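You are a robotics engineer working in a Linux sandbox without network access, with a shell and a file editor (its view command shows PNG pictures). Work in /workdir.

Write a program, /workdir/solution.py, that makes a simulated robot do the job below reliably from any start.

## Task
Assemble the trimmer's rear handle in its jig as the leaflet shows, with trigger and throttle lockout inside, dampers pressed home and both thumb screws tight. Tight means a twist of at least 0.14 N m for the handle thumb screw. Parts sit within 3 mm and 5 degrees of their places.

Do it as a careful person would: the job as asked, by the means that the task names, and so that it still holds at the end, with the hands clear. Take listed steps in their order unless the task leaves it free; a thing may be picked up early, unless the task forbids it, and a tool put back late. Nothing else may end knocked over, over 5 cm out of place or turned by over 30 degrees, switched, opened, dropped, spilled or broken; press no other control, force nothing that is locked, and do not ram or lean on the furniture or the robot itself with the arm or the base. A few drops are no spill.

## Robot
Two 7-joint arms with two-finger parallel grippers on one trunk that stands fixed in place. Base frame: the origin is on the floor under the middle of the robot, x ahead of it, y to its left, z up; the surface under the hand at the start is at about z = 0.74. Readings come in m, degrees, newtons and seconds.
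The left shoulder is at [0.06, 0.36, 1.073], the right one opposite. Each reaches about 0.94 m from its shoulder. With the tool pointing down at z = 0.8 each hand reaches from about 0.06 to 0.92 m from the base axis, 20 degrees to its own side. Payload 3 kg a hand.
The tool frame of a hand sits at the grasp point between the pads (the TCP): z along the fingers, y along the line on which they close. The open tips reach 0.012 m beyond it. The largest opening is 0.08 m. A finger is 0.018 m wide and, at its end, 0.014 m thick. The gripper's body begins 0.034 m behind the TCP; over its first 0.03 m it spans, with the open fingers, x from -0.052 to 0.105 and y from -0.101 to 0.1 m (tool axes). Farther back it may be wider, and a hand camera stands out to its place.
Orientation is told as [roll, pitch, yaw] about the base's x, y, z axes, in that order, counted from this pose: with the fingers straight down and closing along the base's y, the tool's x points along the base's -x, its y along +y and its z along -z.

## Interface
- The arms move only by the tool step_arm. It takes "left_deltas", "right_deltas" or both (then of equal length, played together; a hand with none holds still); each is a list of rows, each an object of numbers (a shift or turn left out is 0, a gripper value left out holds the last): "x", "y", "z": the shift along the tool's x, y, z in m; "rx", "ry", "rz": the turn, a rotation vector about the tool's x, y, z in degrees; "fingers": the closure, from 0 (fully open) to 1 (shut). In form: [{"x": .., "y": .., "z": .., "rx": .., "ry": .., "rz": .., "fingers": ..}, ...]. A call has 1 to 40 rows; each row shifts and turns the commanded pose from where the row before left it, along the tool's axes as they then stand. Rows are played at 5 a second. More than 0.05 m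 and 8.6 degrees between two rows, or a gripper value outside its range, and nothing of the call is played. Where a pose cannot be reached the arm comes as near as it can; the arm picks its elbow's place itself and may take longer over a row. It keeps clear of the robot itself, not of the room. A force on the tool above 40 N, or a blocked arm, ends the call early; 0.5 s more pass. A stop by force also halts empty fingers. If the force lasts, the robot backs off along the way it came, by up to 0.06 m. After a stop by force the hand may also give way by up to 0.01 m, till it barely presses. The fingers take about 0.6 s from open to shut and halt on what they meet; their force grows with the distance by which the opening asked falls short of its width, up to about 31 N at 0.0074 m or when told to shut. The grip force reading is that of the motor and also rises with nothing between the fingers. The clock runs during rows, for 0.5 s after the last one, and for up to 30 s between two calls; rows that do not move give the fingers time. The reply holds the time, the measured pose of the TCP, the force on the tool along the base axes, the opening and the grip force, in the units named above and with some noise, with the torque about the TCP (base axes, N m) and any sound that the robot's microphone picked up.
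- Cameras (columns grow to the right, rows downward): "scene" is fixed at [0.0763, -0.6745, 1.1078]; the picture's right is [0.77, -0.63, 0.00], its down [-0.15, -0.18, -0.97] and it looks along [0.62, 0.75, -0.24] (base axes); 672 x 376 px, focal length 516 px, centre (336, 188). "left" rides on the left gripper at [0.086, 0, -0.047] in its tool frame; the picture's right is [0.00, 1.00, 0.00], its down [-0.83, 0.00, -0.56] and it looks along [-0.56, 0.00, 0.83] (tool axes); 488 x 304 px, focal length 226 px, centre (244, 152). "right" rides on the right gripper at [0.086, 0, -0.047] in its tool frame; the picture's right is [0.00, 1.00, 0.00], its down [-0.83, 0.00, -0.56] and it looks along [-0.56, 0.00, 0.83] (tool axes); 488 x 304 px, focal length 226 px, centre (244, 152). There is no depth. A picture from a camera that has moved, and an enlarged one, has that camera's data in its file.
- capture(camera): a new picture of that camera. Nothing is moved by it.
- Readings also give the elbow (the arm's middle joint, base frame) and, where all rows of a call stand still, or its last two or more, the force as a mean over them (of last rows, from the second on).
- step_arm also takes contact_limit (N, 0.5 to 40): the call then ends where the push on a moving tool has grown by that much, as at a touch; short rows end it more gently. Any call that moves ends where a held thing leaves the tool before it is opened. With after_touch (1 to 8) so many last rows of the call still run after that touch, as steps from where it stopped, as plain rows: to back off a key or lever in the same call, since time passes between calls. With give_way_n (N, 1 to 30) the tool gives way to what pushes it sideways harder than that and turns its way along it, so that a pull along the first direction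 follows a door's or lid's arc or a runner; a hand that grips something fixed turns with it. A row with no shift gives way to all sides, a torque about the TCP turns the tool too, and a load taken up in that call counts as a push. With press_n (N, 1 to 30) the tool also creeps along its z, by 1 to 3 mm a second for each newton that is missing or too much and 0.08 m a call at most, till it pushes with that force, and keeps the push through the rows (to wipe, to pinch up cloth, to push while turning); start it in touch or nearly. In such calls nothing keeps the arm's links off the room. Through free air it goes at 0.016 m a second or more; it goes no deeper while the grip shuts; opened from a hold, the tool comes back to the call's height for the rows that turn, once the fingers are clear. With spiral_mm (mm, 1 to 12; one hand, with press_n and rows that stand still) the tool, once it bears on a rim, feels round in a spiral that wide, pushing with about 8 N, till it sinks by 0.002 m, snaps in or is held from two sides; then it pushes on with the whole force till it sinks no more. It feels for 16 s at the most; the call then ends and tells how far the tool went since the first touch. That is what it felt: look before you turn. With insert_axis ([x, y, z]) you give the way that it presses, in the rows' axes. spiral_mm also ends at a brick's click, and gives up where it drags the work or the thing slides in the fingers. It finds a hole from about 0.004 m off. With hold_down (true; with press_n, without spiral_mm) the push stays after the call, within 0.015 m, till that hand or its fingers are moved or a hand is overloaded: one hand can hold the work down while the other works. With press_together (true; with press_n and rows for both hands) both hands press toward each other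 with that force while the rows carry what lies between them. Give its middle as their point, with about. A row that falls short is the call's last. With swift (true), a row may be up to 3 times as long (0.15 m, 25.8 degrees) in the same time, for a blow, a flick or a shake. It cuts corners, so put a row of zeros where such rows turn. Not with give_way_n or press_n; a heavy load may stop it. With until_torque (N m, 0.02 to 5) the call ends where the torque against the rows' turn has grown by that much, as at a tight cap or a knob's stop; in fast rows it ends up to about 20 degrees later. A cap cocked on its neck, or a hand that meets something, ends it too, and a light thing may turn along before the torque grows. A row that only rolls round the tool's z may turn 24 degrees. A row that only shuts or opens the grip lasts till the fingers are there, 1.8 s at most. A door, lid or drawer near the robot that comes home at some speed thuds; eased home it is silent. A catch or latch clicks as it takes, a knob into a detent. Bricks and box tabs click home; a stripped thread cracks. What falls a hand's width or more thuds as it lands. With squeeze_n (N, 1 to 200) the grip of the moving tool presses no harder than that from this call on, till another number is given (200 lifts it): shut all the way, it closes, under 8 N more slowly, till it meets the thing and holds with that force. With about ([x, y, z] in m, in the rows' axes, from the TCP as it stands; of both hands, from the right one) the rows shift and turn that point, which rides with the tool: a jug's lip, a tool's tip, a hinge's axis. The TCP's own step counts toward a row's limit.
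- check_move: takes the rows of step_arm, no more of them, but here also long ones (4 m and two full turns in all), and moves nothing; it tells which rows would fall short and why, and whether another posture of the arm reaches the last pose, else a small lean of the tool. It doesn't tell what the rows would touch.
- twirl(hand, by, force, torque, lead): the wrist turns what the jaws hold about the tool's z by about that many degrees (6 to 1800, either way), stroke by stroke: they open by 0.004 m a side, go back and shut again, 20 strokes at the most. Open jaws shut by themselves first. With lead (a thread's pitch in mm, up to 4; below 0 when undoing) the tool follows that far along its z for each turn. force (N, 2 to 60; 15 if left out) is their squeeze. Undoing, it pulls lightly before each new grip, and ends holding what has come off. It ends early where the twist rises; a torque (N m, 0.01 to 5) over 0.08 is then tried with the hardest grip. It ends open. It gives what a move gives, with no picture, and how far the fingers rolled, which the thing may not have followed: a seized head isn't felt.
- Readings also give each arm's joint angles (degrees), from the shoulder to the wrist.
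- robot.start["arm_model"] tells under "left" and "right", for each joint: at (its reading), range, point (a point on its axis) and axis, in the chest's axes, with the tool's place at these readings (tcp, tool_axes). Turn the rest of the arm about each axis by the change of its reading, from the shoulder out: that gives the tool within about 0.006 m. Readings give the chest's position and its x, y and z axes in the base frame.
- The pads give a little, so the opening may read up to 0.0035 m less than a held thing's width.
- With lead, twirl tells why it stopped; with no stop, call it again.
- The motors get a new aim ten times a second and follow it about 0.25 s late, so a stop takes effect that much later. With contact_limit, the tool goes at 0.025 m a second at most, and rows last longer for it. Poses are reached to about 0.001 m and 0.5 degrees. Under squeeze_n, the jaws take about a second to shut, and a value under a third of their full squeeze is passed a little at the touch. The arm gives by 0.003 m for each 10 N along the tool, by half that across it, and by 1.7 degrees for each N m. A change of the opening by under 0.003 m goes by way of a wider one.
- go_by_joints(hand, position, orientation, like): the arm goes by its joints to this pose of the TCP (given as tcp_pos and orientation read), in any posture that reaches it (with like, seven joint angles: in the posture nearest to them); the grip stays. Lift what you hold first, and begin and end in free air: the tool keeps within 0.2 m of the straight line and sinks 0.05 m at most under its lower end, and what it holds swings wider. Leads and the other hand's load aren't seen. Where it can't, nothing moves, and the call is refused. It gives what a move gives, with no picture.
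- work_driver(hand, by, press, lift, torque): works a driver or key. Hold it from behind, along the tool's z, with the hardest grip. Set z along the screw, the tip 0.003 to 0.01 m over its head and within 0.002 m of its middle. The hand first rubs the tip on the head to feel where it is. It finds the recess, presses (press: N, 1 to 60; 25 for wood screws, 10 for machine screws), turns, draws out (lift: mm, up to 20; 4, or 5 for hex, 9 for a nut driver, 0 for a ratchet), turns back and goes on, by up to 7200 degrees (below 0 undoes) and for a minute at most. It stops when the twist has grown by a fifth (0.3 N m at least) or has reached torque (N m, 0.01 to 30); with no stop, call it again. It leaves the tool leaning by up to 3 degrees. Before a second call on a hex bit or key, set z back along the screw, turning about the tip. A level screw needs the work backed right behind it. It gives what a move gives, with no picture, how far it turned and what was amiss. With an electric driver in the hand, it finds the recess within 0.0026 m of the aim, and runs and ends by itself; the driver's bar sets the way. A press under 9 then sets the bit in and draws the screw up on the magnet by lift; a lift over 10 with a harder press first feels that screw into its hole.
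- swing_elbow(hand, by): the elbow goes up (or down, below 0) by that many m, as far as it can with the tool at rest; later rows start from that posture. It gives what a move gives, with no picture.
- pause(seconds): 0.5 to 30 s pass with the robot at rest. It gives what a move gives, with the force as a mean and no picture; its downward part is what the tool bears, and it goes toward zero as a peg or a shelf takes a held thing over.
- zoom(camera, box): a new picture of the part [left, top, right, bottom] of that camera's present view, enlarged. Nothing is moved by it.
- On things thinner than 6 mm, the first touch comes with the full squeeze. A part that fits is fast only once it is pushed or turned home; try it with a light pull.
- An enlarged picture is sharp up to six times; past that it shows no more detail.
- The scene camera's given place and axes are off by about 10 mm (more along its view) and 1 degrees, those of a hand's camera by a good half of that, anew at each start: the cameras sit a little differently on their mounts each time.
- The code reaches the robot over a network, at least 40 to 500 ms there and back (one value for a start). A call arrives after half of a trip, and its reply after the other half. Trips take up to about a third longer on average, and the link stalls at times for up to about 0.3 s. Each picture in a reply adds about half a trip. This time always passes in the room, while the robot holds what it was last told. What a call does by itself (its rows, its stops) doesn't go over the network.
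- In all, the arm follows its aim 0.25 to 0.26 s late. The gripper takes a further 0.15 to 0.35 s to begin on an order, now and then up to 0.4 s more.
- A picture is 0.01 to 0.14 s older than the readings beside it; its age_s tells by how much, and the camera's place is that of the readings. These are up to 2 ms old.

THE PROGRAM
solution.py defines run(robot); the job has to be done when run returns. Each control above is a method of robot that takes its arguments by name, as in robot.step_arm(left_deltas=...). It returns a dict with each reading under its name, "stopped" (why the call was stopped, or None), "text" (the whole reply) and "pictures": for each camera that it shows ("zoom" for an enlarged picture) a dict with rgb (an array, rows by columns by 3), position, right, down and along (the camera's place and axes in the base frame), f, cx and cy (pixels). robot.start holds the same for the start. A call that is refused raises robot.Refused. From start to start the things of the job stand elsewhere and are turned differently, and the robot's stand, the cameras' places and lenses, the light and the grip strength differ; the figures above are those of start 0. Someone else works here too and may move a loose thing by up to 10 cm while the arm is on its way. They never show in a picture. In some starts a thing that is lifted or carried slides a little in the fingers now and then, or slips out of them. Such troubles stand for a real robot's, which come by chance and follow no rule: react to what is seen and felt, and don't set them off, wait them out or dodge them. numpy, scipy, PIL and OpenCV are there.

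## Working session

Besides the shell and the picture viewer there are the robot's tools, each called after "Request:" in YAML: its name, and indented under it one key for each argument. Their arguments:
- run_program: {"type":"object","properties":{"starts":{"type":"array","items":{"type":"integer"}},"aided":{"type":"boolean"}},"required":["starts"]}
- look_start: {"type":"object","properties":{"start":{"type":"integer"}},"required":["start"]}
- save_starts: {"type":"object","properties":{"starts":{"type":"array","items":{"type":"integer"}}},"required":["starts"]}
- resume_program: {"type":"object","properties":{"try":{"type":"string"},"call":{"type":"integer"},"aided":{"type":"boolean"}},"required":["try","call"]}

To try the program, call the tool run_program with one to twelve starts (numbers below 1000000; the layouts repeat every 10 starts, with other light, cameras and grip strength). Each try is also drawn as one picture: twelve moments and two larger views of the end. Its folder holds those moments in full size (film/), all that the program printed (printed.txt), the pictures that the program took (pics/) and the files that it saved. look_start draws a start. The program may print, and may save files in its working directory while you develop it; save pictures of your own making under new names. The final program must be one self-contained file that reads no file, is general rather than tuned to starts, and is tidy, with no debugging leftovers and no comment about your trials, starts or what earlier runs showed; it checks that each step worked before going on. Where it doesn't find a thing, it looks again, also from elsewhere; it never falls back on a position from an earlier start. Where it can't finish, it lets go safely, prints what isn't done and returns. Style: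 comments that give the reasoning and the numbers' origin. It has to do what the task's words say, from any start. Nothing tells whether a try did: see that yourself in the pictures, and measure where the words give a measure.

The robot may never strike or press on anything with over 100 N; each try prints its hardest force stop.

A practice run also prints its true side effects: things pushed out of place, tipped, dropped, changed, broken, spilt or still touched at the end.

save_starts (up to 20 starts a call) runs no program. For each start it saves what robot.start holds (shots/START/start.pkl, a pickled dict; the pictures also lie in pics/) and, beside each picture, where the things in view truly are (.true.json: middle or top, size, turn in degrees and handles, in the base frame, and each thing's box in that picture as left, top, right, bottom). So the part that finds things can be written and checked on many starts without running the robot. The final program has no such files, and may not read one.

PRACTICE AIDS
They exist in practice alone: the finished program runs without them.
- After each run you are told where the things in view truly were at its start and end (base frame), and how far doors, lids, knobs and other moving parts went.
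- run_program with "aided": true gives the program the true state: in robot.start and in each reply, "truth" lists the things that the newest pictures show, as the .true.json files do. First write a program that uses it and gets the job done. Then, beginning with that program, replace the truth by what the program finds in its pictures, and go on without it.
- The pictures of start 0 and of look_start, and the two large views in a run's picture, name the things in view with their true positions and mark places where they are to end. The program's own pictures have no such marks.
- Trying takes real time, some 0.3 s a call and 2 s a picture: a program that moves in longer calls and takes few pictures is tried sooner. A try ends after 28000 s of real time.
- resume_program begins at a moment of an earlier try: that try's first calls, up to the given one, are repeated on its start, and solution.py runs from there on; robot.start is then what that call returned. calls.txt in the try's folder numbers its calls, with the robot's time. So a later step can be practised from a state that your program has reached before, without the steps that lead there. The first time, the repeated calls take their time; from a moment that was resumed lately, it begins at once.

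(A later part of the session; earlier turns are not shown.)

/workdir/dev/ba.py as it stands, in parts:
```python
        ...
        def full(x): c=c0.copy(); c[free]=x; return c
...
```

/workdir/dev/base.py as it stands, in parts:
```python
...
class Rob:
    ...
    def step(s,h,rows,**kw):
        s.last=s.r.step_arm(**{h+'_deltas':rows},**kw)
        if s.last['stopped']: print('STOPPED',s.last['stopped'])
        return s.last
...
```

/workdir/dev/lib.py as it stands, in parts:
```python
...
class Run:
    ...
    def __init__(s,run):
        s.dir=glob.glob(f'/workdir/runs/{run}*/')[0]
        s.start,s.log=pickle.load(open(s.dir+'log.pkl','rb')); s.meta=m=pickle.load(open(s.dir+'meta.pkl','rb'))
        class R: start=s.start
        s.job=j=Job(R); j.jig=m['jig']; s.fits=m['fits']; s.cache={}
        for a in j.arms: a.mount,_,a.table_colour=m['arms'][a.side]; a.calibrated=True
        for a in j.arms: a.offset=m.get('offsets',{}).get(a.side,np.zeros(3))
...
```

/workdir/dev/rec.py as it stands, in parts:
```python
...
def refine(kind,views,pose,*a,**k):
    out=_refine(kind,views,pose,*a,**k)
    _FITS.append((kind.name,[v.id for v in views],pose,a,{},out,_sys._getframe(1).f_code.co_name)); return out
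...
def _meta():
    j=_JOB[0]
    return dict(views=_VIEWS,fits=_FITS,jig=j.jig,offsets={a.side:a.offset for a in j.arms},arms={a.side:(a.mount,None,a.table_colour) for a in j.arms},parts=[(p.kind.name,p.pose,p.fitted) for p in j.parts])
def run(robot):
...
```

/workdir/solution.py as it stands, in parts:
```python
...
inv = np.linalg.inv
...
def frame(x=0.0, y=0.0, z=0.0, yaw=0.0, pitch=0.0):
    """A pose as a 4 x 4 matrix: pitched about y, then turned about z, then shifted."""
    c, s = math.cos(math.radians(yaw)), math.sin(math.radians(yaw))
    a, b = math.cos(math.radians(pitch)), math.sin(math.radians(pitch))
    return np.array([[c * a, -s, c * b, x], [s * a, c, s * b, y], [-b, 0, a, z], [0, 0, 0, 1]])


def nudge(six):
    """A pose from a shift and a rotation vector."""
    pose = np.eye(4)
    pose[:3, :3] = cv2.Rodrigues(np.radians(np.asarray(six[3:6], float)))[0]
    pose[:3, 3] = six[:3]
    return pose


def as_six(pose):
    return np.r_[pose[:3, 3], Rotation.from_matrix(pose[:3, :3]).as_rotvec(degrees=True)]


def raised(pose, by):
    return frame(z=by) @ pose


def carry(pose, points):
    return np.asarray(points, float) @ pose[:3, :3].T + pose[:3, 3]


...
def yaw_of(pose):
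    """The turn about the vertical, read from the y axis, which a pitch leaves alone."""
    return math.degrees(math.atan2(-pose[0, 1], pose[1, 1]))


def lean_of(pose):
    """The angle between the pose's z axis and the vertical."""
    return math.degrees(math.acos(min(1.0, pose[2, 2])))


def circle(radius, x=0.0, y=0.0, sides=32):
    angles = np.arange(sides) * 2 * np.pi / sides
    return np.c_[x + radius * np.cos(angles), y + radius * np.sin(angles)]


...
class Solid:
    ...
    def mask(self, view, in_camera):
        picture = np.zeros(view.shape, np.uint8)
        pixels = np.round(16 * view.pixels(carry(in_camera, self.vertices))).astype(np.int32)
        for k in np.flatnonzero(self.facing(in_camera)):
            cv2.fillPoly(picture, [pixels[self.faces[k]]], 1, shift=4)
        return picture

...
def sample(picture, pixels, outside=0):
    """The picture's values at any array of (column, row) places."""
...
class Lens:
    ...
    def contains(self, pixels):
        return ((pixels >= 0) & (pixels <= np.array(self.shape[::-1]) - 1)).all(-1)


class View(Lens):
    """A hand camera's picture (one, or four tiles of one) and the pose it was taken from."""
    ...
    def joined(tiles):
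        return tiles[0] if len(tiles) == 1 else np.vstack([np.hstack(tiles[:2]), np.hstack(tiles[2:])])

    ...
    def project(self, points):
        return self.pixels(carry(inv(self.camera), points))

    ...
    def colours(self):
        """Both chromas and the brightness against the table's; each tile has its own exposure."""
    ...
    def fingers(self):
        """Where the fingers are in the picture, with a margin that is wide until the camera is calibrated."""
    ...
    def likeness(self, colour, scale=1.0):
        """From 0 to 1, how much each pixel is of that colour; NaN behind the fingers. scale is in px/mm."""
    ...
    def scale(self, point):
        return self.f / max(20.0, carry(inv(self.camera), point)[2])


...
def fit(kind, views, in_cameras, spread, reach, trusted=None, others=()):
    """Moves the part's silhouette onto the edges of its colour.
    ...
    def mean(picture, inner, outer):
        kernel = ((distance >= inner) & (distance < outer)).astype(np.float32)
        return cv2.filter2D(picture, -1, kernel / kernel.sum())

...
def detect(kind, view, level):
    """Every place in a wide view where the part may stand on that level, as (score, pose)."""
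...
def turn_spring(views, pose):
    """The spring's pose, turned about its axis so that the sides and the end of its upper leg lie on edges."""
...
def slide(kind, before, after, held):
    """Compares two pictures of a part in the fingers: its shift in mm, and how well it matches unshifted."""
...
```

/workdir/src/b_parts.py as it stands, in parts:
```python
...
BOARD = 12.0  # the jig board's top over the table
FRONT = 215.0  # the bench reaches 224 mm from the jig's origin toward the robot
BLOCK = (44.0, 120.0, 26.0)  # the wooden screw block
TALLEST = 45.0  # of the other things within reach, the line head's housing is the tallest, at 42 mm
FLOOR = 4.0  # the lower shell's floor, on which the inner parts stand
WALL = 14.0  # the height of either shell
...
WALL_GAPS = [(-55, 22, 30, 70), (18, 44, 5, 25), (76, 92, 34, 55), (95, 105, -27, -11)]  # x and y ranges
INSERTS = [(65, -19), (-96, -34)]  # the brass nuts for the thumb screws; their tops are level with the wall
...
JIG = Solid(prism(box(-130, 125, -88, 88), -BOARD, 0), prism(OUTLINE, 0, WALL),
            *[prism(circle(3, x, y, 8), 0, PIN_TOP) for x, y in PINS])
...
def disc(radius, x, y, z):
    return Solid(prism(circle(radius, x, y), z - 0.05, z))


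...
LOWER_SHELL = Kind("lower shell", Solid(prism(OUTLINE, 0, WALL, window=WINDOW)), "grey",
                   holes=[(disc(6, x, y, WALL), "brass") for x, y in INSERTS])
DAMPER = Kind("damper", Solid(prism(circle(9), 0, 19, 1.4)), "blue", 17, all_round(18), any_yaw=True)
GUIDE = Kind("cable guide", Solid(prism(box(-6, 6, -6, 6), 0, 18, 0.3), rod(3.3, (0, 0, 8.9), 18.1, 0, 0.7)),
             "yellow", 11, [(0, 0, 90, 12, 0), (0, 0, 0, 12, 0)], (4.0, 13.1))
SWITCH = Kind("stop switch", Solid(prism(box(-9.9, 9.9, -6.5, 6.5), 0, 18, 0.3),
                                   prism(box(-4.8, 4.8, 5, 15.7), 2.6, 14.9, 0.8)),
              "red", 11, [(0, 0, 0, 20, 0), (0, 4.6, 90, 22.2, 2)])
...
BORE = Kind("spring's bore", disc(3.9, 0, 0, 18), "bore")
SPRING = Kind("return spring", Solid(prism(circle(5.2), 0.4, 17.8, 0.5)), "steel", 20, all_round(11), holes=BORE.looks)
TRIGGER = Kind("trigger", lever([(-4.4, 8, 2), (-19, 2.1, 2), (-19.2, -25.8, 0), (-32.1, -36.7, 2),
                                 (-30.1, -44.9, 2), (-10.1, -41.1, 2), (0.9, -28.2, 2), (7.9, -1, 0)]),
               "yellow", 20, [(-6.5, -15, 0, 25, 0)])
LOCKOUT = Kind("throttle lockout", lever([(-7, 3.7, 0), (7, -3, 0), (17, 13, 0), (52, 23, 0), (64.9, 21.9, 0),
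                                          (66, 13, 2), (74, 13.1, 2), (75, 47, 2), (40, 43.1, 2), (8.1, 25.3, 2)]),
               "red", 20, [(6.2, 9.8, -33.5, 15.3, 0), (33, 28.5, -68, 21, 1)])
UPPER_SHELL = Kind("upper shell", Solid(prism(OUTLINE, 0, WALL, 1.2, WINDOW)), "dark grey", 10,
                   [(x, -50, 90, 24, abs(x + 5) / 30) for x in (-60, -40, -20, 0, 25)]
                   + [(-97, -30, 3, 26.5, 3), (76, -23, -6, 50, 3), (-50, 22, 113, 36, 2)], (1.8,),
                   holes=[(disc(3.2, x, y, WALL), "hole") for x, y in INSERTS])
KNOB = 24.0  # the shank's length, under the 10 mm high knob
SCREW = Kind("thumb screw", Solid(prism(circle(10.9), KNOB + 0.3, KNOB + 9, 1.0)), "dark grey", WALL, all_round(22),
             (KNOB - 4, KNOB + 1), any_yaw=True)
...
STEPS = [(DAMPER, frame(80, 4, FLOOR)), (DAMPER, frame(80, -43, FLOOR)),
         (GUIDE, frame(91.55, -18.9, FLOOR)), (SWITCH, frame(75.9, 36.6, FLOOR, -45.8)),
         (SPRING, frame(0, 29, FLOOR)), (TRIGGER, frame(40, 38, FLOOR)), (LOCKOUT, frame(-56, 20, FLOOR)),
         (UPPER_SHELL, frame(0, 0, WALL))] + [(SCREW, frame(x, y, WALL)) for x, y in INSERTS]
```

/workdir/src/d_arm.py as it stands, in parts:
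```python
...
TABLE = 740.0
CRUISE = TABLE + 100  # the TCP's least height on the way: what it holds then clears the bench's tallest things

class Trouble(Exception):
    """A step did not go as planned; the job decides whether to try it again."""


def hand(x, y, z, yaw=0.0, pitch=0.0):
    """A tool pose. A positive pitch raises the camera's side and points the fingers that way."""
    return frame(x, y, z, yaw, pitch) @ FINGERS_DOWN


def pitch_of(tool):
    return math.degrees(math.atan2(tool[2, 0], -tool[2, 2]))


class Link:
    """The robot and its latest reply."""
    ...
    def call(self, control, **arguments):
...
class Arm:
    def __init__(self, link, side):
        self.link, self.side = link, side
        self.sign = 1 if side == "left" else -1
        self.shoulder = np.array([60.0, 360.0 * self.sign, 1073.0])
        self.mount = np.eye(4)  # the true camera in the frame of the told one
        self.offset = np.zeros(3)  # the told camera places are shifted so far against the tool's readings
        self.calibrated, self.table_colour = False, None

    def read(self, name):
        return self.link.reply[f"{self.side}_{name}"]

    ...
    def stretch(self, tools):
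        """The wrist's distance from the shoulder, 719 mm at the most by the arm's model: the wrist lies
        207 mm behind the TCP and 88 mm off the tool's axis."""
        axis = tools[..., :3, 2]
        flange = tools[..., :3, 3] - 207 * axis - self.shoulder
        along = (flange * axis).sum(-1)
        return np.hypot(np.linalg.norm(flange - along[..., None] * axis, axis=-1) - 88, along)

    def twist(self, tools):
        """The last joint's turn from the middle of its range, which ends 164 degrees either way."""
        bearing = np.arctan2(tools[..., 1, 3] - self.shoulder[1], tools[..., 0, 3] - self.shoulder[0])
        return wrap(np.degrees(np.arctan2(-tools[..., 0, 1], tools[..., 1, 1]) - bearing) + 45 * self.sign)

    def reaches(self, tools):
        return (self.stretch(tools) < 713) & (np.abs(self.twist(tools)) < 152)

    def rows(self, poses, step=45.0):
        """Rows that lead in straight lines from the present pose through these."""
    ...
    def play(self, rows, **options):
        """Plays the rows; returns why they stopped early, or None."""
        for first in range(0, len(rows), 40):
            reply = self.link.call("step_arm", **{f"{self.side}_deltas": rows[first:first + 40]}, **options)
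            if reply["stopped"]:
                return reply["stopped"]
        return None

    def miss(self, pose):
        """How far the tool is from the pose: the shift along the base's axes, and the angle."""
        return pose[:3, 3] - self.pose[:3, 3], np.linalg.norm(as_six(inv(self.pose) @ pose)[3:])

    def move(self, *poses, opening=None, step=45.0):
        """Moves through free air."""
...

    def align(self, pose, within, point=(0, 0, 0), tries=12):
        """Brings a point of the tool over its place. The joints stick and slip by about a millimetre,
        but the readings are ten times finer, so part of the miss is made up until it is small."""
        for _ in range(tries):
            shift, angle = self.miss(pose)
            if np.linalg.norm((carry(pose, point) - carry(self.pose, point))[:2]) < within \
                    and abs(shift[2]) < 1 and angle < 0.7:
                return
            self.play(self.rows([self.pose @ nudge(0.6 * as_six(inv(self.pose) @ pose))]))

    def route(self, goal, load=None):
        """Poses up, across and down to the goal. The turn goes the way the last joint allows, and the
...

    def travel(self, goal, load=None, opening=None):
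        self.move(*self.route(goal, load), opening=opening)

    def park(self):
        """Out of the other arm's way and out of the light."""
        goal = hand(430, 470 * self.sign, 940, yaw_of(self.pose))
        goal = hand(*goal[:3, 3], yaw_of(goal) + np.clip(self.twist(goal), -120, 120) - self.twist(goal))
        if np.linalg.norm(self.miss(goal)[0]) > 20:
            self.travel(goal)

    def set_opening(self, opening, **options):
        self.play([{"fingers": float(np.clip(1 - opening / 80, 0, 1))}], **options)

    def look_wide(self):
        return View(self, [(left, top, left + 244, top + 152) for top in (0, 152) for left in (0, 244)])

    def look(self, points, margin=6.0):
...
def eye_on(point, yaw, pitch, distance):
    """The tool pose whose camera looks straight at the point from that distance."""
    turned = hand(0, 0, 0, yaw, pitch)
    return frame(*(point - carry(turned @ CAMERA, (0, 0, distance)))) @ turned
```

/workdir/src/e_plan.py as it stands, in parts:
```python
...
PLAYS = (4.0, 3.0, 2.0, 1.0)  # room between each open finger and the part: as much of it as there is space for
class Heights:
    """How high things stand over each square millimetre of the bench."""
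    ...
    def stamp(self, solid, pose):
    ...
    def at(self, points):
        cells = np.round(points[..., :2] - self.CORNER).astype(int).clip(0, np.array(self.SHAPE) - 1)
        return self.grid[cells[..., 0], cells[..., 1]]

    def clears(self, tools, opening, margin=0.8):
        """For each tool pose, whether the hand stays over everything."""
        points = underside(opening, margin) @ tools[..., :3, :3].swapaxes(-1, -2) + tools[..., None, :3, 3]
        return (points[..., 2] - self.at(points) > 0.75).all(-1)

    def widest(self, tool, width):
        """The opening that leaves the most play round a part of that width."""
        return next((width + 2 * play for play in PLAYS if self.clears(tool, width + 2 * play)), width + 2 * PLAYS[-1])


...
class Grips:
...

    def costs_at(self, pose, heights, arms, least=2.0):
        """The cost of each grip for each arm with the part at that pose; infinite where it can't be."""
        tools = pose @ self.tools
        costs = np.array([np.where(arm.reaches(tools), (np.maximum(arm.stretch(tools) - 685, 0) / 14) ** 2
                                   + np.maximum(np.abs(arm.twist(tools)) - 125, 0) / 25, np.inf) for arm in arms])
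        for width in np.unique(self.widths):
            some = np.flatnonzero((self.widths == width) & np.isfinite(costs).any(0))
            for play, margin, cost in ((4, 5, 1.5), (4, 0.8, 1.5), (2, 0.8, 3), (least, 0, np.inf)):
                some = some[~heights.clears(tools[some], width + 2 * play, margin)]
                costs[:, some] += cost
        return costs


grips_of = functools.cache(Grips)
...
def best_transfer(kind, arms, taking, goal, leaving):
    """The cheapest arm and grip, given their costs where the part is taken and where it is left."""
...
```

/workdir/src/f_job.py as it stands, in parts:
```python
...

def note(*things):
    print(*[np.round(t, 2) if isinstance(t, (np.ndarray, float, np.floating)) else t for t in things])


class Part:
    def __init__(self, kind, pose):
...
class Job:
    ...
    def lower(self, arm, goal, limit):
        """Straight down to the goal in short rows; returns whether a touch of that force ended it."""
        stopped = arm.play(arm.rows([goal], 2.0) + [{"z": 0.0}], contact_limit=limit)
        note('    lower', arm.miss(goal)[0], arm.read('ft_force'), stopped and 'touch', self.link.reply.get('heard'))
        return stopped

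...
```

```bash
cd /workdir; cp -r src src_013; python3 - <<'E'
p='src/b_parts.py'; s=open(p).read()
s=s.replace('disc(6, x, y, WALL), "brass"','disc(6.2, x, y, WALL), "brass"')
open(p,'w').write(s)

p='src/d_arm.py'; s=open(p).read()
s=s.replace('''        self.calibrated, self.table_colour = False, None
''','''        self.calibrated, self.table_colour = False, None
        self.held_width = None  # the opening's reading while a part is held
''')
s=s.replace('''            if reply["stopped"]:
                return reply["stopped"]
''','''            if self.held_width and self.opening < min(self.held_width / 2, 6):
                self.held_width = None
                raise Trouble("the part has slipped out of the fingers")
            if reply["stopped"]:
                return reply["stopped"]
''')
s=s.replace('''    def align(self, pose''','''    def lower(self, goal, limit):
        """Straight down to the goal in short rows; returns whether a touch of that force ended it."""
        stopped = self.play(self.rows([goal], 2.0) + [{"z": 0.0}], contact_limit=limit)
        note('    lower', self.miss(goal)[0], self.read('ft_force'), stopped and stopped[:40], self.link.reply.get('heard'))
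        return bool(stopped)

    def align(self, pose''')
s=s.replace('''    def travel(self, goal, load=None, opening=None):
        self.move(*self.route(goal, load), opening=opening)
''','''    def travel(self, goal, load=None, opening=None):
        """With a load the arm goes at half its pace."""
        self.move(*self.route(goal, load), opening=opening, step=45.0 if load is None else 22.5)

    def viewpoint(self, point, turn, pitch, distance):
        """The reachable pose that looks at the point most nearly as asked. turn counts from the arm's
        bearing toward its own side; at 180 the camera is between the hand and the robot."""
        yaw = math.degrees(math.atan2(point[1] - self.shoulder[1], point[0] - self.shoulder[0])) - self.sign * turn
        options = [(abs(more) / 25 + abs(p - pitch) / 12 + (d - distance) / 60, eye_on(point, yaw + more, p, d))
                   for more in range(-90, 91, 15) for p in range(-20, 56, 6) for d in distance + np.arange(0, 181, 30)]
        options = [(cost, pose) for cost, pose in options
                   if self.reaches(pose) and self.stretch(pose) < 705 and pose[2, 3] > CRUISE]
        if not options:
            raise Trouble(f"the {self.side} camera can't be turned on {np.round(point)}")
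        return min(options, key=lambda option: option[0])[1]
''')
s=s.replace('''class Trouble(Exception):''','''def note(*things):
    print(*things)


class Trouble(Exception):''')
open(p,'w').write(s)

p='src/e_plan.py'; s=open(p).read()
s=s.replace("def costs_at(self, pose, heights, arms, least=2.0):","def costs_at(self, pose, heights, arms, least=PLAYS[-1]):")
s=s.replace("((4, 5, 1.5), (4, 0.8, 1.5), (2, 0.8, 3), (least, 0, np.inf))","((4, 5, 1.5), (4, 0.8, 1.5), (2, 0.8, 3), (2 * least, 0, 4), (least, 0, np.inf))")
open(p,'w').write(s)
E
cat > src/f_bench.py <<'E'


# ---------------------------------------------------------------- the bench and what lies on it

def wall_top(points):
    """Which silhouette points of the lower shell lie on its wall's top, away from gaps and shadows."""
    x, y, z = points.T
    gaps = [(x > x0) & (x < x1) & (y > y0) & (y < y1) for x0, x1, y0, y1 in WALL_GAPS]
    return (z > WALL - 0.1) & ~np.any(gaps, 0)


class Part:
    """A part, and where it was last seen or held. A lost one is no longer there."""

    def __init__(self, kind, pose, lost=False):
        self.kind, self.pose, self.lost, self.seat = kind, pose, lost, None

    @property
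    def points(self):
        return carry(self.pose, self.kind.solid.vertices)

    @property
    def middle(self):
        return carry(self.pose, self.kind.solid.middle)


class Bench:
    # Where each camera looks straight down, so that the views together cover all that the arms reach.
    SCAN = {"right": [(680, -420), (820, -280), (680, -120)], "left": [(680, 310), (820, 170), (680, 40)]}

    def __init__(self, arms):
        self.arms, self.jig, self.parts = arms, None, []
        self.views, self.footprints, self.mistakes = [], Heights(), []
        self.others = self.bare = None

    @property
    def table(self):
        return self.jig[2, 3] - BOARD

    def use(self, arm):
        for other in self.arms:
            if other is not arm:
                other.park()

    def arms_by_distance(self, point):
        return sorted(self.arms, key=lambda arm: np.linalg.norm(arm.shoulder - point))

    def scan(self, shift=0):
        """Wide views straight down on the whole bench."""
        views = []
        for arm in reversed(self.arms):
            self.use(arm)
            own = []
            for x, y in self.SCAN[arm.side]:
                arm.travel(eye_on(np.array([x - abs(shift), y + shift, TABLE]), 180, 34, 330), opening=80)
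                own.append(arm.look_wide())
            if arm.table_colour is None:
                # Bare table is most of what lies in front of the robot.
                spots = np.array([(x, y, TABLE) for x in range(600, 930, 5) for y in range(-450, 200, 5)])
                arm.table_colour = np.median(np.vstack([
                    sample(View.joined(view.tiles), view.project(spots))[view.contains(view.project(spots)), :2]
                    for view in own]), 0)
            views += own
        return views

    @staticmethod
    def find_jig(views):
        """The two shells have one outline; the lower one has the brass nuts."""
        rings = np.vstack([np.c_[circle(4.5, x, y), np.full(32, WALL)] for x, y in INSERTS])
        found = []
        for view in views:
            for score, pose in detect(LOWER_SHELL, view, TABLE + BOARD):
                pose, _ = refine(LOWER_SHELL, [view], pose, 10, (8, 8, 1, 0.01, 0.01, 8))
                brass = np.nan_to_num(sample(view.likeness("brass"), view.project(carry(pose, rings)))).mean()
                note('jig?', score, brass, as_six(pose))
                if brass > 0.5:
                    found.append((score + brass, pose))
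        if not found:
            raise Trouble("the lower shell isn't seen")
        return max(found, key=lambda item: item[0])[1]

    def calibrate(self, arm, jig):
        """Looks at both ends of the lower shell from several sides, and fits the camera's mount and the
        jig's pose at once. The first arm to do so fixes the jig's pose."""
        self.use(arm)
        corners = carry(jig, LOWER_SHELL.solid.vertices)
        views = []
        for end, turn, pitch in ((1, 180, 34), (-1, 170, 10), (1, 130, 4), (-1, 70, 10), (1, 10, 4), (-1, -50, 16)):
            point = carry(jig, (-5 + 65 * end, -5, WALL))
            arm.travel(arm.viewpoint(point, turn, pitch, 190), opening=80)
            views.append(arm.look(corners[np.linalg.norm(corners - point, axis=1) < 110], 0))
        arm.offset = np.mean([view.offset for view in views], 0)

        def solve(jig, mount, reach, height):
            def in_cameras(x):
                return [inv(view.nominal @ mount @ nudge(x[:6])) @ jig @ frame(*x[6:]) for view in views]

            # The task gives the mount's error as some 6 mm and 0.6 degrees.
            x, share = fit(LOWER_SHELL, views, in_cameras, (6, 6, 8, 1, 1, 1, 10, 10, height, 3), reach, wall_top)
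            note('calibrated', arm.side, as_six(mount @ nudge(x[:6])), as_six(jig @ frame(*x[6:])), share)
            if share < 0.6:
                raise Trouble("the lower shell doesn't fit its pictures")
            return jig @ frame(*x[6:]), mount @ nudge(x[:6])

        jig, mount = solve(jig, np.eye(4), 20, 3)
        if self.jig is None:
            self.jig, arm.mount = solve(self.touch_board(arm, jig), mount, 4, 0.05)
        else:
            _, arm.mount = solve(self.jig, mount, 4, 0.05)
        arm.calibrated = True

    @staticmethod
    def touch_board(arm, jig):
        """Pictures from above hardly tell a higher board from a lower camera; a touch through the shell's
        window does. Returns the jig's pose at the height that was felt."""
        touch = min((hand(*carry(jig, (0, -12, 12)), yaw_of(jig) + turn) for turn in (90, -90)),
                    key=lambda pose: abs(arm.twist(pose)))
        arm.travel(raised(touch, 10), opening=0)
        if not arm.lower(raised(touch, -10), 2):
            raise Trouble("the jig's board isn't felt")
        rise = carry(arm.pose, (0, 0, 12))[2] - jig[2, 3]
        arm.move(raised(arm.pose, 60))
        return raised(jig, rise)

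    def survey(self, shift):
        """Finds the jig, calibrates the cameras on it, and finds the parts."""
        views = self.scan(shift)
        jig = self.find_jig(views)
        for arm in self.arms_by_distance(jig[:3, 3]):
            if not arm.calibrated:
                self.calibrate(arm, jig if self.jig is None else self.jig)
        # Of two parts that look alike the larger or plainer one comes first, and can't be found twice.
        for kind in (UPPER_SHELL, LOCKOUT, TRIGGER, SWITCH, GUIDE, DAMPER, SCREW, SPRING):
            count = sum(kind is other for other, _ in STEPS)
            found = self.candidates(kind, views)[:count]
            self.parts += [Part(kind, pose) for pose in found]
            self.parts += [Part(kind, self.jig, lost=True) for _ in range(count - len(found))]
        self.map_bench(views)

    def search(self, part):
        """Finds a lost part: round where it last was, from two sides, then all over the bench."""
        point = np.r_[part.middle[:2], self.table]
        arm = self.arms_by_distance(point)[0]

        def from_side(turn):
            self.use(arm)
            arm.travel(arm.viewpoint(point, turn, 34, 260), opening=80)
            return [arm.look_wide()]

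        views = []
        for look, how in ((from_side, 180), (from_side, 90), (self.scan, 0), (self.scan, 50)):
            views += look(how)
            found = self.candidates(part.kind, views)
            if found:
                part.pose, part.lost = found[0], False
                self.map_bench(views)
                return
        raise Missing(f"the {part.kind.name} is nowhere to be seen")

    def candidates(self, kind, views):
        """Poses in which the views show a further part of this kind on the table, the likeliest first."""
        found = []
        for view in views:
            explained = JIG.mask(view, inv(view.camera) @ self.jig)
            for part in self.parts:
                if not part.lost:
                    explained |= part.kind.solid.mask(view, inv(view.camera) @ part.pose)
            for score, pose in detect(kind, view, self.table):
                if explained[kind.solid.mask(view, inv(view.camera) @ pose) > 0].mean() < 0.4:
                    found.append((score, pose, view))
        found.sort(key=lambda item: -item[0])
        places = []
        while found:
            score, pose, view = found[0]
            middle, close = carry(pose, kind.solid.middle), 6 + 0.3 * kind.solid.radius
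            near = [np.linalg.norm(carry(other, kind.solid.middle) - middle) < close for _, other, _ in found]
            found = [item for item, same in zip(found, near) if not same]
            mistaken = any(kind is other and np.linalg.norm(middle - place) < close for other, place in self.mistakes)
            if self.on_bare_table(kind, pose, view) and not mistaken:
                if kind is not SPRING:
                    pose = refine(kind, [view], pose, 4, (3, 3, 0.01, 0.01, 0.01, 6))[0]
                places.append((score + 0.1 * min(sum(near) - 1, 2), pose))
        places.sort(key=lambda place: -place[0])
        note(kind.name, [(round(float(s), 2), *p[:2, 3].round().astype(int).tolist(), round(yaw_of(p))) for s, p in places[:4]])
        return [pose for score, pose in places if score > (0.75 if kind is SPRING else 0.5)]

    @staticmethod
    def on_bare_table(kind, pose, view):
        """Whether there is table round the part, as there isn't round the leaflet's drawings."""
        size = view.scale(pose[:3, 3])
        distance = cv2.distanceTransform(1 - kind.solid.mask(view, inv(view.camera) @ pose), cv2.DIST_L2, 3)
        around = (distance > 5 * size) & (distance < 15 * size) & ~view.fingers()
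        a, b, _ = view.colours()
        return around.any() and (np.hypot(a, b)[around] < 0.15).mean() > 0.3

    def map_bench(self, views):
        """Notes where the table is bare, and how high the things that aren't parts may stand."""
        self.views += views
        cells = np.stack(np.meshgrid(*[np.arange(0, n, 2.0) for n in Heights.SHAPE], indexing="ij"), -1)
        spots = np.dstack([cells + Heights.CORNER + 0.5, np.full(cells.shape[:2], self.table + 3)])
        strange = []
        for view in self.views:
            a, b, light = view.colours()
            picture = np.where(view.fingers(), np.nan, np.maximum(np.hypot(a, b) / 0.13, -light / 0.9))
            strange.append(sample(picture.astype(np.float32), view.project(spots), np.nan))
        strange = np.fmin.reduce(strange)  # table seen from one side is table
        self.footprints.stamp(JIG, self.jig)
        for part in self.parts:
            if not part.lost:
                self.footprints.stamp(part.kind.solid, part.pose)
        known = cv2.dilate(self.footprints.grid[::2, ::2], np.ones((9, 9))) > 0
        taken = cv2.morphologyEx(((strange > 1) & ~known).astype(np.uint8), cv2.MORPH_OPEN, np.ones((2, 2)))
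        taken = cv2.morphologyEx(taken, cv2.MORPH_CLOSE, np.ones((9, 9))) > 0
        x = spots[..., 0]
        on_bench = carry(inv(self.jig), spots)[..., 1] > -FRONT
        bare = ~taken & (np.isfinite(strange) | known) & on_bench
        # Behind the last bare spot of each strip stands the leaflet, leaning away by 28 degrees.
        back = np.maximum(np.where(bare, x, 0).max(0), self.jig[0, 3] + 120)
        heights = np.maximum(1.88 * (x - back), 0)
        count, labels = cv2.connectedComponents((taken & on_bench & (x < back)).astype(np.uint8))
        for thing in (labels == label for label in range(1, count)):
            size = sorted(cv2.minAreaRect(2 * np.argwhere(thing).astype(np.float32))[1])
            heights[thing] = BLOCK[2] if np.allclose(size, BLOCK[:2], atol=14) else TALLEST
        self.others, self.bare = (np.kron(grid, np.ones((2, 2))).astype(np.float32)
                                  for grid in (self.table + heights, bare))

    def heights(self, without=None):
        heights = Heights(self.others).stamp(JIG, self.jig)
        for part in self.parts:
            if part is not without and not part.lost:
                heights.stamp(part.kind.solid, part.pose)
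        return heights

    def rests(self, part, heights):
        """Upright poses at a few spots, well apart, with bare table all round for the part and the fingers."""
        solid = part.kind.solid
        free = ((self.bare > 0) & (heights.grid < self.table + 1)).astype(np.uint8)
        room = Heights(cv2.distanceTransform(free, cv2.DIST_L2, 5))
        spots = np.mgrid[560:860:10, -450:400:10].reshape(2, -1).T
        spots = spots[room.at(spots) > min(solid.radius + 25, 65)]
        # Near the robot, and on the way from the part to the jig.
        order = (spots[:, 0] + 0.3 * np.linalg.norm(spots - part.middle[:2], axis=1)
                 + 0.5 * np.linalg.norm(spots - self.jig[:2, 3], axis=1)).argsort()
        chosen = []
        for spot in spots[order]:
            if all(np.linalg.norm(spot - other) > 55 for other in chosen):
                chosen.append(spot)
        poses = [frame(*spot, self.table, yaw_of(self.jig) + yaw) @ frame(*-solid.middle[:2])
                 for spot in chosen[:12] for yaw in range(0, 360, 30)]
        return [pose for pose in poses if room.at(carry(pose, solid.vertices)).min() >= 12]

    def look_at_jig(self, arm):
        """Looks down on the jig. The lower shell has a millimetre of play in it, so it is measured anew."""
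        self.use(arm)
        arm.travel(arm.viewpoint(carry(self.jig, (0, 0, WALL)), 180, 34, 180), opening=80)
        fitted = [part for part in self.parts if part.seat is not None]
        if any(part.kind is UPPER_SHELL for part in fitted):
            return
        view = arm.look(carry(self.jig, LOWER_SHELL.solid.vertices))
        pose, share = refine(LOWER_SHELL, [view], self.jig, 3, (2, 2, 0.01, 0.01, 0.01, 1), trusted=wall_top,
                             others=[(part.kind.solid, part.pose) for part in fitted])
        note('  shell', as_six(pose), share, 'change', as_six(inv(self.jig) @ pose))
        if share > 0.5:
            self.jig = pose
E
cat > src/g_job.py <<'E'


# ---------------------------------------------------------------- the job

HOVER = 60.0  # from this far over a grip the camera sees the part clear of the open fingers
TRIES = 8  # transfers for one step


class Hold:
    """A part in the fingers: its pose in the tool's frame, and a picture of it there."""

    def __init__(self, arm, part, width, pose, view):
        self.arm, self.part, self.width, self.pose, self.view = arm, part, width, pose, view

    def tool_for(self, goal):
        return goal @ inv(self.pose)

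    def check(self):
        """Looks whether the part has slid in the fingers, and if so where to. Returns whether it has."""
        kind, view = self.part.kind, View(self.arm, self.view.boxes)
        shift, same, best = slide(kind, self.view, view, self.pose)
        pose, share = refine(kind, [view], view.tool @ self.pose, 4, (2, 0.5, 2, 2, 6, 2), view.tool)
        note('  hold', shift, same, best, 'fit', as_six(inv(view.tool) @ pose @ inv(self.pose)), share, self.arm.opening)
        if np.linalg.norm(shift) < 0.4 and same > 0.2:
            return False
        note('  SLID')
        if share < 0.25:
            raise Trouble(f"the {kind.name} isn't seen as it was in the fingers")
        self.pose, self.view = inv(view.tool) @ pose, view
        return True


class Job:
    def __init__(self, robot):
        self.link = Link(robot)
        self.arms = [Arm(self.link, "right"), Arm(self.link, "left")]
        self.bench, self.hold, self.done = Bench(self.arms), None, 0

    # -------- choosing how to move a part

    def plan(self, part, seat):
        """The part's next transfer: straight to its seat where one grip serves at both ends, else to a
        free spot from which one does. Returns it and whether it ends at the seat."""
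        kind, heights = part.kind, self.bench.heights(part)
        grips = grips_of(kind)
        tools = part.pose @ grips.tools
        taking = grips.costs_at(part.pose, heights, self.arms)
        for costs, arm in zip(taking, self.arms):  # of equal grips, the one that the hand is nearest to
            costs += np.abs(arm.twist(tools) - arm.twist(arm.pose)) / 400
            costs += 0.6 * (np.linalg.norm(tools[:, :3, :] - raised(arm.pose, -HOVER)[:3], axis=(1, 2)) > 20)
        seating = grips.costs_at(seat, heights, self.arms, 0.5)
        best, direct = best_transfer(kind, self.arms, taking, seat, seating), True
        cost, detour = best.cost, 5.0 if kind is not SCREW else 15.0  # a screw stands badly on its tip
        if cost > detour + 3:
            for rest in self.bench.rests(part, heights)[::12 if kind.any_yaw else 1]:
                there = grips.costs_at(rest, heights, self.arms)
                first = best_transfer(kind, self.arms, taking, rest, there)
                total = detour + first.cost + best_transfer(kind, self.arms, there, seat, seating).cost
                if total < cost - 0.2:
                    best, direct, cost = first, False, total
        if not np.isfinite(cost):
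            raise Trouble(f"there is no way to take the {kind.name}")
        note('plan', kind.name, best.arm.side, 'direct' if direct else f'via {best.goal[:2, 3].round()}', 'cost', cost,
             'pitch', pitch_of(best.grip), 'yaw', yaw_of(best.grip), 'grip', best.grip[:3, 3], 'stretch', best.arm.stretch(part.pose @ best.grip),
             best.arm.stretch(best.goal @ best.grip))
        return best, direct

    # -------- taking a part

    def confirm(self, part, pose, fits):
        """Takes over a pose that fits the pictures; else the part is lost, and not looked for there again."""
        if not fits:
            part.lost = True
            self.bench.mistakes.append((part.kind, part.middle))
            raise Trouble(f"the {part.kind.name} isn't where it was")
        part.pose = pose

    def measure(self, part, views, reach):
        turn = 0.01 if part.kind.any_yaw or part.kind is SPRING else 10
        pose, share = refine(part.kind, views, part.pose, reach, (5, 5, 0.2, 0.01, 0.01, turn))
        note('  measured', part.kind.name, len(views), as_six(pose), 'change', pose[:3, 3] - part.pose[:3, 3], share)
        self.confirm(part, pose, share > 0.4)

    def measure_spring(self, arm, part):
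        """Looks straight down the spring's bore, from two sides, to see which way its legs point."""
        self.bench.use(arm)
        views = []
        for turn in (180, 90):
            arm.travel(arm.viewpoint(carry(part.pose, (0, 0, 18)), turn, 34, 170), opening=80)
            views.append(arm.look(part.points))
        pose, share = refine(BORE, views, part.pose, 3, (3, 3, 0.3, 0.01, 0.01, 0.01))
        self.confirm(part, turn_spring(views, pose), share > 0.5)
        note('  spring', as_six(part.pose), share, [round(yaw_of(turn_spring([v], refine(BORE, [v], pose, 1, (1, 1, 0.01, 0.01, 0.01, 0.01))[0])), 1) for v in views])

    def approach(self, part, seat):
        """Goes over the part and looks, until the plan holds for where the part really is."""
        if part.kind is SPRING:
            self.measure_spring(self.bench.arms_by_distance(part.middle)[0], part)
        view = None
        for _ in range(6):
            transfer, direct = self.plan(part, seat)
            arm, over = transfer.arm, raised(part.pose @ transfer.grip, HOVER)
            shift, angle = arm.miss(over)
            if view and view.arm is arm and np.linalg.norm(shift) < 15 and angle < 15:
                return transfer, direct, view
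            self.bench.use(arm)
            arm.travel(over, opening=80)
            view = arm.look(part.points, 12)
            self.measure(part, [view], 6)
        raise Trouble(f"the {part.kind.name} can't be approached")

    def take(self, part, transfer, view):
        """Grips the part, and sees how it sits in the fingers."""
        arm, kind = transfer.arm, part.kind
        pick = part.pose @ transfer.grip
        above = raised(pick, part.points[:, 2].max() + 19 - pick[2, 3])
        arm.move(above, opening=self.bench.heights(part).widest(pick, transfer.width))
        arm.align(above, 1.0, (0, 0, 12), 4)
        if arm.lower(pick, 4) and arm.miss(pick)[0][2] < -1.5:
            raise Trouble(f"the fingers met something over the {kind.name}")
        self.measure(part, [view, arm.look(part.points)], 2)
        arm.align(part.pose @ transfer.grip, 0.8, (0, 0, 12), 4)
        arm.set_opening(0)
        arm.play([{"z": 0.0}])
        note('  shut', arm.opening, arm.read('grasp_force'), arm.read('ft_force'))
        if not -4.5 < arm.opening - transfer.width < 3:
            raise Trouble(f"the fingers closed to {arm.opening:.0f} mm on the {kind.name}")
        view = arm.look(part.points)
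        turn = 0.01 if kind.any_yaw or kind is SPRING else 4
        pose, share = refine(kind, [view], part.pose, 3, (1, 2, 0.1, 0.5, 0.5, turn))
        note('  in hand', as_six(inv(transfer.grip @ inv(view.tool) @ pose)), share)
        arm.held_width, part.seat = arm.opening, None
        self.hold = Hold(arm, part, transfer.width, inv(view.tool) @ pose, view)

    # -------- leaving a part

    def bring(self, goal, height):
        """Lifts the held part clear and carries it to that height over the goal."""
        hold = self.hold
        hold.arm.move(raised(hold.arm.pose, 24), step=6)
        hold.arm.travel(raised(hold.tool_for(goal), height + 15), carry(hold.pose, hold.part.kind.solid.vertices))
        hold.check()

    def release(self, arm, opening):
        """Takes the push off (the arm gives 0.3 mm for each newton), opens a little and rises."""
        push = arm.read("ft_force")[2]
        if push > 3:
            arm.play(arm.rows([raised(arm.pose, 0.3 * (push - 1))]))
        arm.held_width = self.hold = None
        arm.set_opening(opening)
        arm.move(raised(arm.pose, 20), step=10)
        arm.move(raised(arm.pose, HOVER - 20), opening=80)

    def let_go(self, goal):
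        arm, part = self.hold.arm, self.hold.part
        part.pose = goal
        self.release(arm, self.bench.heights(part).widest(arm.pose, self.hold.width))

    def set_down(self, rest):
        self.bring(rest, 15)
        arm, goal = self.hold.arm, self.hold.tool_for(rest)
        arm.move(raised(goal, 8))
        arm.align(raised(goal, 8), 1.5, tries=3)
        arm.lower(raised(goal, -6), 3)
        self.let_go(rest)

    def press(self, force, **options):
        arm = self.hold.arm
        arm.play([{"z": 0.0}] * 10, press_n=force, insert_axis=[float(v) for v in -arm.pose[2, :3]], **options)
        note('    pressed', force, options, arm.read('ft_force'), self.link.reply.get('heard'), (self.link.reply['stopped'] or '')[28:130])

    def insert(self, seat):
        """Lowers the held part onto its pin or into its pocket, feeling for it if it doesn't go in."""
        hold, arm, kind = self.hold, self.hold.arm, self.hold.part.kind

        def gap():
            return -arm.miss(hold.tool_for(seat))[0][2]

        self.bring(seat, kind.entry + 3)
        for spiral in (3, 4, 6):
            for _ in range(3):
                over = raised(hold.tool_for(seat), kind.entry + 3)
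                arm.move(over)
                arm.align(over, 0.45, hold.pose[:3, 3], 8)
                if not hold.check():
                    break
            note('  aligned', carry(over, hold.pose[:3, 3]) - carry(arm.pose, hold.pose[:3, 3]), arm.miss(over)[1])
            arm.lower(raised(hold.tool_for(seat), -2), 5)
            if gap() > kind.entry - 4:
                self.press(12, spiral_mm=spiral)
            elif gap() > 1.5:
                self.press(12)
            if kind is DAMPER and 1.5 < gap() < kind.entry - 4:
                self.press(25)
            hold.check()
            note('  gap', gap(), arm.miss(hold.tool_for(seat))[0])
            if gap() < 2:
                self.let_go(seat)
                return
            arm.move(raised(arm.pose, kind.entry + 3 - gap()), step=6)
        raise Trouble(f"the {kind.name} doesn't go in")

    def sits(self, part, seat, views):
        """Whether the pictures show the part in its seat, well within the 3 mm and 5 degrees allowed."""
        kind, seat = part.kind, self.bench.jig @ seat
        over_wall = None if kind is UPPER_SHELL else lambda points: points[:, 2] > WALL - FLOOR
        if kind is SPRING:
            self.measure_spring(views[0].arm, part)
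        else:
            pose, share = refine(kind, views, seat, 4, (3, 3, 3, 2, 2, 0.01 if kind.any_yaw else 6), trusted=over_wall)
            note('  share', share)
            self.confirm(part, pose, share > 0.4)
        shift = part.middle - carry(seat, kind.solid.middle)
        angle = lean_of(part.pose) if kind.any_yaw else np.linalg.norm(as_six(inv(seat) @ part.pose)[3:])
        note('  sits', kind.name, shift, angle, as_six(inv(seat) @ part.pose)[3:], 'time', self.link.reply['time_s'])
        return np.linalg.norm(shift) < 2.5 and angle < 4

    def tighten(self, screw):
        """Turns the screw in until the twist has risen, then feels whether its knob has come down."""
        grips = grips_of(SCREW)
        costs = grips.costs_at(screw.pose, self.bench.heights(screw), self.arms) + grips.costs
        costs[:, (np.abs(grips.tools[:, 2, 0]) > 0.01) | (grips.tools[:, 2, 3] < KNOB + 12)] = np.inf
        a, g = np.unravel_index(costs.argmin(), costs.shape)
        arm, pick = self.arms[a], screw.pose @ grips.tools[g]
        self.bench.use(arm)
        arm.travel(raised(pick, 20), opening=32)
        arm.align(raised(pick, 20), 0.5)
        arm.lower(pick, 4)
        for _ in range(6):
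            reply = self.link.call("twirl", hand=arm.side, by=1800, force=15, torque=0.2, lead=1.0)
            note('  twirl', arm.miss(pick)[0], reply['stopped'], reply.get('fingers rolled'), reply.get('heard'), arm.opening)
            if reply["stopped"]:
                break
        tight = "torque asked" in (reply["stopped"] or "")
        self.release(arm, 32)
        touch = frame(z=SCREW.solid.height + 12 - grips.tools[g, 2, 3]) @ pick
        arm.move(raised(touch, 5), opening=0)
        arm.lower(raised(touch, -10), 2)
        sunk = arm.miss(touch)[0][2]
        note('  knob sunk', sunk)
        arm.move(raised(arm.pose, HOVER))
        return tight and sunk > 3

    # -------- the steps

    def attempt(self, part, seat):
        """One transfer of the part; returns whether that has finished its step."""
        bench, kind = self.bench, part.kind
        if part.lost:
            bench.search(part)
        transfer, direct, view = self.approach(part, bench.jig @ seat)
        self.take(part, transfer, view)
        if not direct:
            self.set_down(transfer.goal)
            return False
        self.insert(transfer.goal)
        part.seat = seat
        if kind is SCREW:
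            return self.tighten(part)
        views = [transfer.arm.look(part.points)]
        bench.look_at_jig(transfer.arm)
        return self.sits(part, seat, views + [transfer.arm.look(part.points)])

    def recover(self):
        """After trouble: puts down what is still held, and lifts the hands clear."""
        hold = self.hold
        if hold:
            part = hold.part
            part.pose = hold.arm.pose @ hold.pose
            if hold.arm.held_width:
                heights = self.bench.heights(part)
                tools = [(rest, hold.tool_for(rest)) for rest in self.bench.rests(part, heights)]
                rests = [rest for rest, tool in tools if hold.arm.reaches(tool) and heights.clears(tool, hold.width + 8, 5)]
                self.set_down(min(rests, key=lambda rest: np.linalg.norm(as_six(inv(part.pose) @ rest))))
            else:
                self.hold, part.lost = None, True
        for arm in self.arms:
            if arm.pose[2, 3] < CRUISE - 5:
                if arm.read("grasp_force") > 5:
                    arm.set_opening(arm.opening + 7)
                arm.move(raised(arm.pose, CRUISE - arm.pose[2, 3]), step=15)

    def persist(self, action, tries):
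        """Repeats the action, which is told the number of the try, until it reports success."""
        for number in range(tries):
            try:
                self.recover()
                if action(number):
                    return
            except Trouble as trouble:
                print(f"Trying again: {trouble}.")
                note('TROUBLE', trouble)
        raise Missing(f"{tries} tries have failed")

    def assemble(self):
        bench = self.bench
        self.persist(lambda number: bench.survey(30 * number) or True, 3)
        for kind, seat in STEPS:
            part = min((part for part in bench.parts if part.kind is kind and part.seat is None),
                       key=lambda part: (part.lost, np.linalg.norm(part.middle - (bench.jig @ seat)[:3, 3])))
            self.persist(lambda _: self.attempt(part, seat), TRIES)
            self.done += 1


def run(robot):
    job = Job(robot)
    try:
        job.assemble()
        print("The handle is assembled and both thumb screws are tight.")
    except Missing as reason:
        print(f"Stopped: {reason}. Not done: {', '.join(kind.name for kind, _ in STEPS[job.done:])}.")
    job.recover()
    for arm in job.arms:
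        arm.park()
E
rm src/f_job.py
python3 - <<'E'
p='/workdir/src/d_arm.py'; s=open(p).read()
s=s.replace('''def hand(x''','''class Missing(Exception):
    """The job can't be finished."""


def hand(x''',1)
open(p,'w').write(s)
p='/workdir/dev/rec.py'; s=open(p).read()
s=s.replace("jig=j.jig,","jig=j.bench.jig,").replace("parts=[(p.kind.name,p.pose,p.fitted) for p in j.parts]","parts=[(p.kind.name,p.pose,p.seat) for p in j.bench.parts],others=j.bench.others,bare=j.bench.bare")
open(p,'w').write(s)
p='/workdir/dev/lib.py'; s=open(p).read()
s=s.replace("j.jig=m['jig']","j.jig=j.bench.jig=m['jig']")
open(p,'w').write(s)
E
dev/build.sh rec; python3 -m pyflakes solution.py 2>&1 | head
```

```text
1505 solution.py
python3.13: No module named pyflakes
```

Request:
run_program:
  starts: [3,5]
  aided: true

```text
start 3: the program ran to its end; ended at 341 s after 267 calls; force stops 0; side effects: none; picture: runs/014_start3/film.png
truly, at the start (base frame, m): upper handle shell middle [0.785, 0.109, 0.747], turned -106.0 degrees; throttle trigger middle [0.625, -0.098, 0.749], turned 156.0 degrees; throttle lockout lever middle [0.653, 0.219, 0.749], turned -90.0 degrees; return spring middle [0.884, -0.136, 0.749], turned -112.0 degrees; stop switch middle [0.728, -0.46, 0.749], turned 9.0 degrees; throttle cable guide middle [0.622, -0.317, 0.749], turned -13.0 degrees; vibration damper middle [0.762, -0.306, 0.749], turned -1.0 degrees; vibration damper middle [0.612, -0.487, 0.749], turned -50.0 degrees; handle thumb screw middle [0.693, -0.296, 0.757], turned -166.0 degrees; handle thumb screw middle [0.778, -0.356, 0.757], turned 104.0 degrees; line eyelet middle [0.665, -0.56, 0.75], turned -90.0 degrees
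truly, at the end (base frame, m): upper handle shell middle [0.785, 0.109, 0.747], turned -106.0 degrees; throttle trigger middle [0.625, -0.098, 0.749], turned 156.0 degrees; throttle lockout lever middle [0.653, 0.219, 0.749], turned -90.0 degrees; stop switch middle [0.81, -0.233, 0.765], turned -135.0 degrees; throttle cable guide middle [0.751, -0.252, 0.765], turned -90.0 degrees; vibration damper middle [0.774, -0.235, 0.766], turned 115.0 degrees; vibration damper middle [0.727, -0.235, 0.766], turned -21.0 degrees; handle thumb screw middle [0.693, -0.296, 0.757], turned -166.0 degrees; handle thumb screw middle [0.778, -0.356, 0.757], turned 104.0 degrees; line eyelet middle [0.665, -0.56, 0.75], turned -90.0 degrees; line eyelet middle [0.665, -0.635, 0.75], turned -84.0 degrees; cracked pulley middle [0.795, 0.545, 0.756], turned -90.0 degrees; line head housing middle [0.795, -0.63, 0.761], turned -80.0 degrees
Trying again: the fingers closed to 12 mm on the stop switch.
Trying again: the fingers closed to 12 mm on the stop switch.
Trying again: the fingers closed to 12 mm on the stop switch.
Trying again: the fingers closed to 12 mm on the stop switch.
Trying again: the fingers closed to 12 mm on the stop switch.
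Trying again: the fingers closed to 12 mm on the stop switch.
Trying again: the fingers closed to 12 mm on the stop switch.
Stopped: 8 tries have failed. Not done: stop switch, return spring, trigger, throttle lockout, upper shell, thumb screw, thumb screw.
calls 267 cpu 25.3

start 5: the program ran to its end; ended at 257 s after 219 calls; force stops 0; side effects: none; picture: runs/014_start5/film.png
truly, at the start (base frame, m): upper handle shell middle [0.768, 0.311, 0.747], turned -72.0 degrees; throttle trigger middle [0.596, 0.16, 0.749], turned 31.0 degrees; throttle lockout lever middle [0.623, 0.264, 0.749], turned 103.0 degrees; return spring middle [0.884, 0.062, 0.749], turned 138.0 degrees; stop switch middle [0.756, -0.295, 0.749], turned 113.0 degrees; throttle cable guide middle [0.634, -0.336, 0.749], turned -173.0 degrees; vibration damper middle [0.915, -0.289, 0.749], turned 17.0 degrees; vibration damper middle [0.791, -0.194, 0.749], turned 148.0 degrees; handle thumb screw middle [0.696, -0.273, 0.757], turned 46.0 degrees; handle thumb screw middle [0.758, -0.145, 0.757], turned 47.0 degrees; line eyelet middle [0.665, -0.41, 0.75], turned -90.0 degrees; line eyelet middle [0.665, -0.485, 0.75], turned -84.0 degrees; screw block middle [0.85, -0.25, 0.753], turned -90.0 degrees; line head housing middle [0.795, -0.48, 0.761], turned -80.0 degrees
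truly, at the end (base frame, m): upper handle shell middle [0.768, 0.311, 0.747], turned -72.0 degrees; throttle trigger middle [0.596, 0.16, 0.749], turned 31.0 degrees; throttle lockout lever middle [0.623, 0.264, 0.749], turned 103.0 degrees; return spring middle [0.884, 0.062, 0.749], turned 138.0 degrees; stop switch middle [0.756, -0.295, 0.749], turned 113.0 degrees; throttle cable guide middle [0.634, -0.336, 0.749], turned -173.0 degrees; vibration damper middle [0.727, -0.085, 0.767], turned 30.0 degrees; vibration damper middle [0.774, -0.085, 0.766], turned -67.0 degrees; handle thumb screw middle [0.696, -0.273, 0.757], turned 46.0 degrees; handle thumb screw middle [0.758, -0.145, 0.757], turned 47.0 degrees; line eyelet middle [0.665, -0.485, 0.75], turned -84.0 degrees; line eyelet middle [0.665, -0.41, 0.75], turned -90.0 degrees; feed spring middle [0.67, -0.59, 0.747], turned -90.0 degrees; line head housing middle [0.795, -0.48, 0.761], turned -80.0 degrees
Trying again: the fingers closed to 0 mm on the damper.
Trying again: the damper isn't where it was.
Trying again: the part has slipped out of the fingers.
Stopped: the damper is nowhere to be seen. Not done: damper, cable guide, stop switch, return spring, trigger, throttle lockout, upper shell, thumb screw, thumb screw.
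calls 219 cpu 21.7
```

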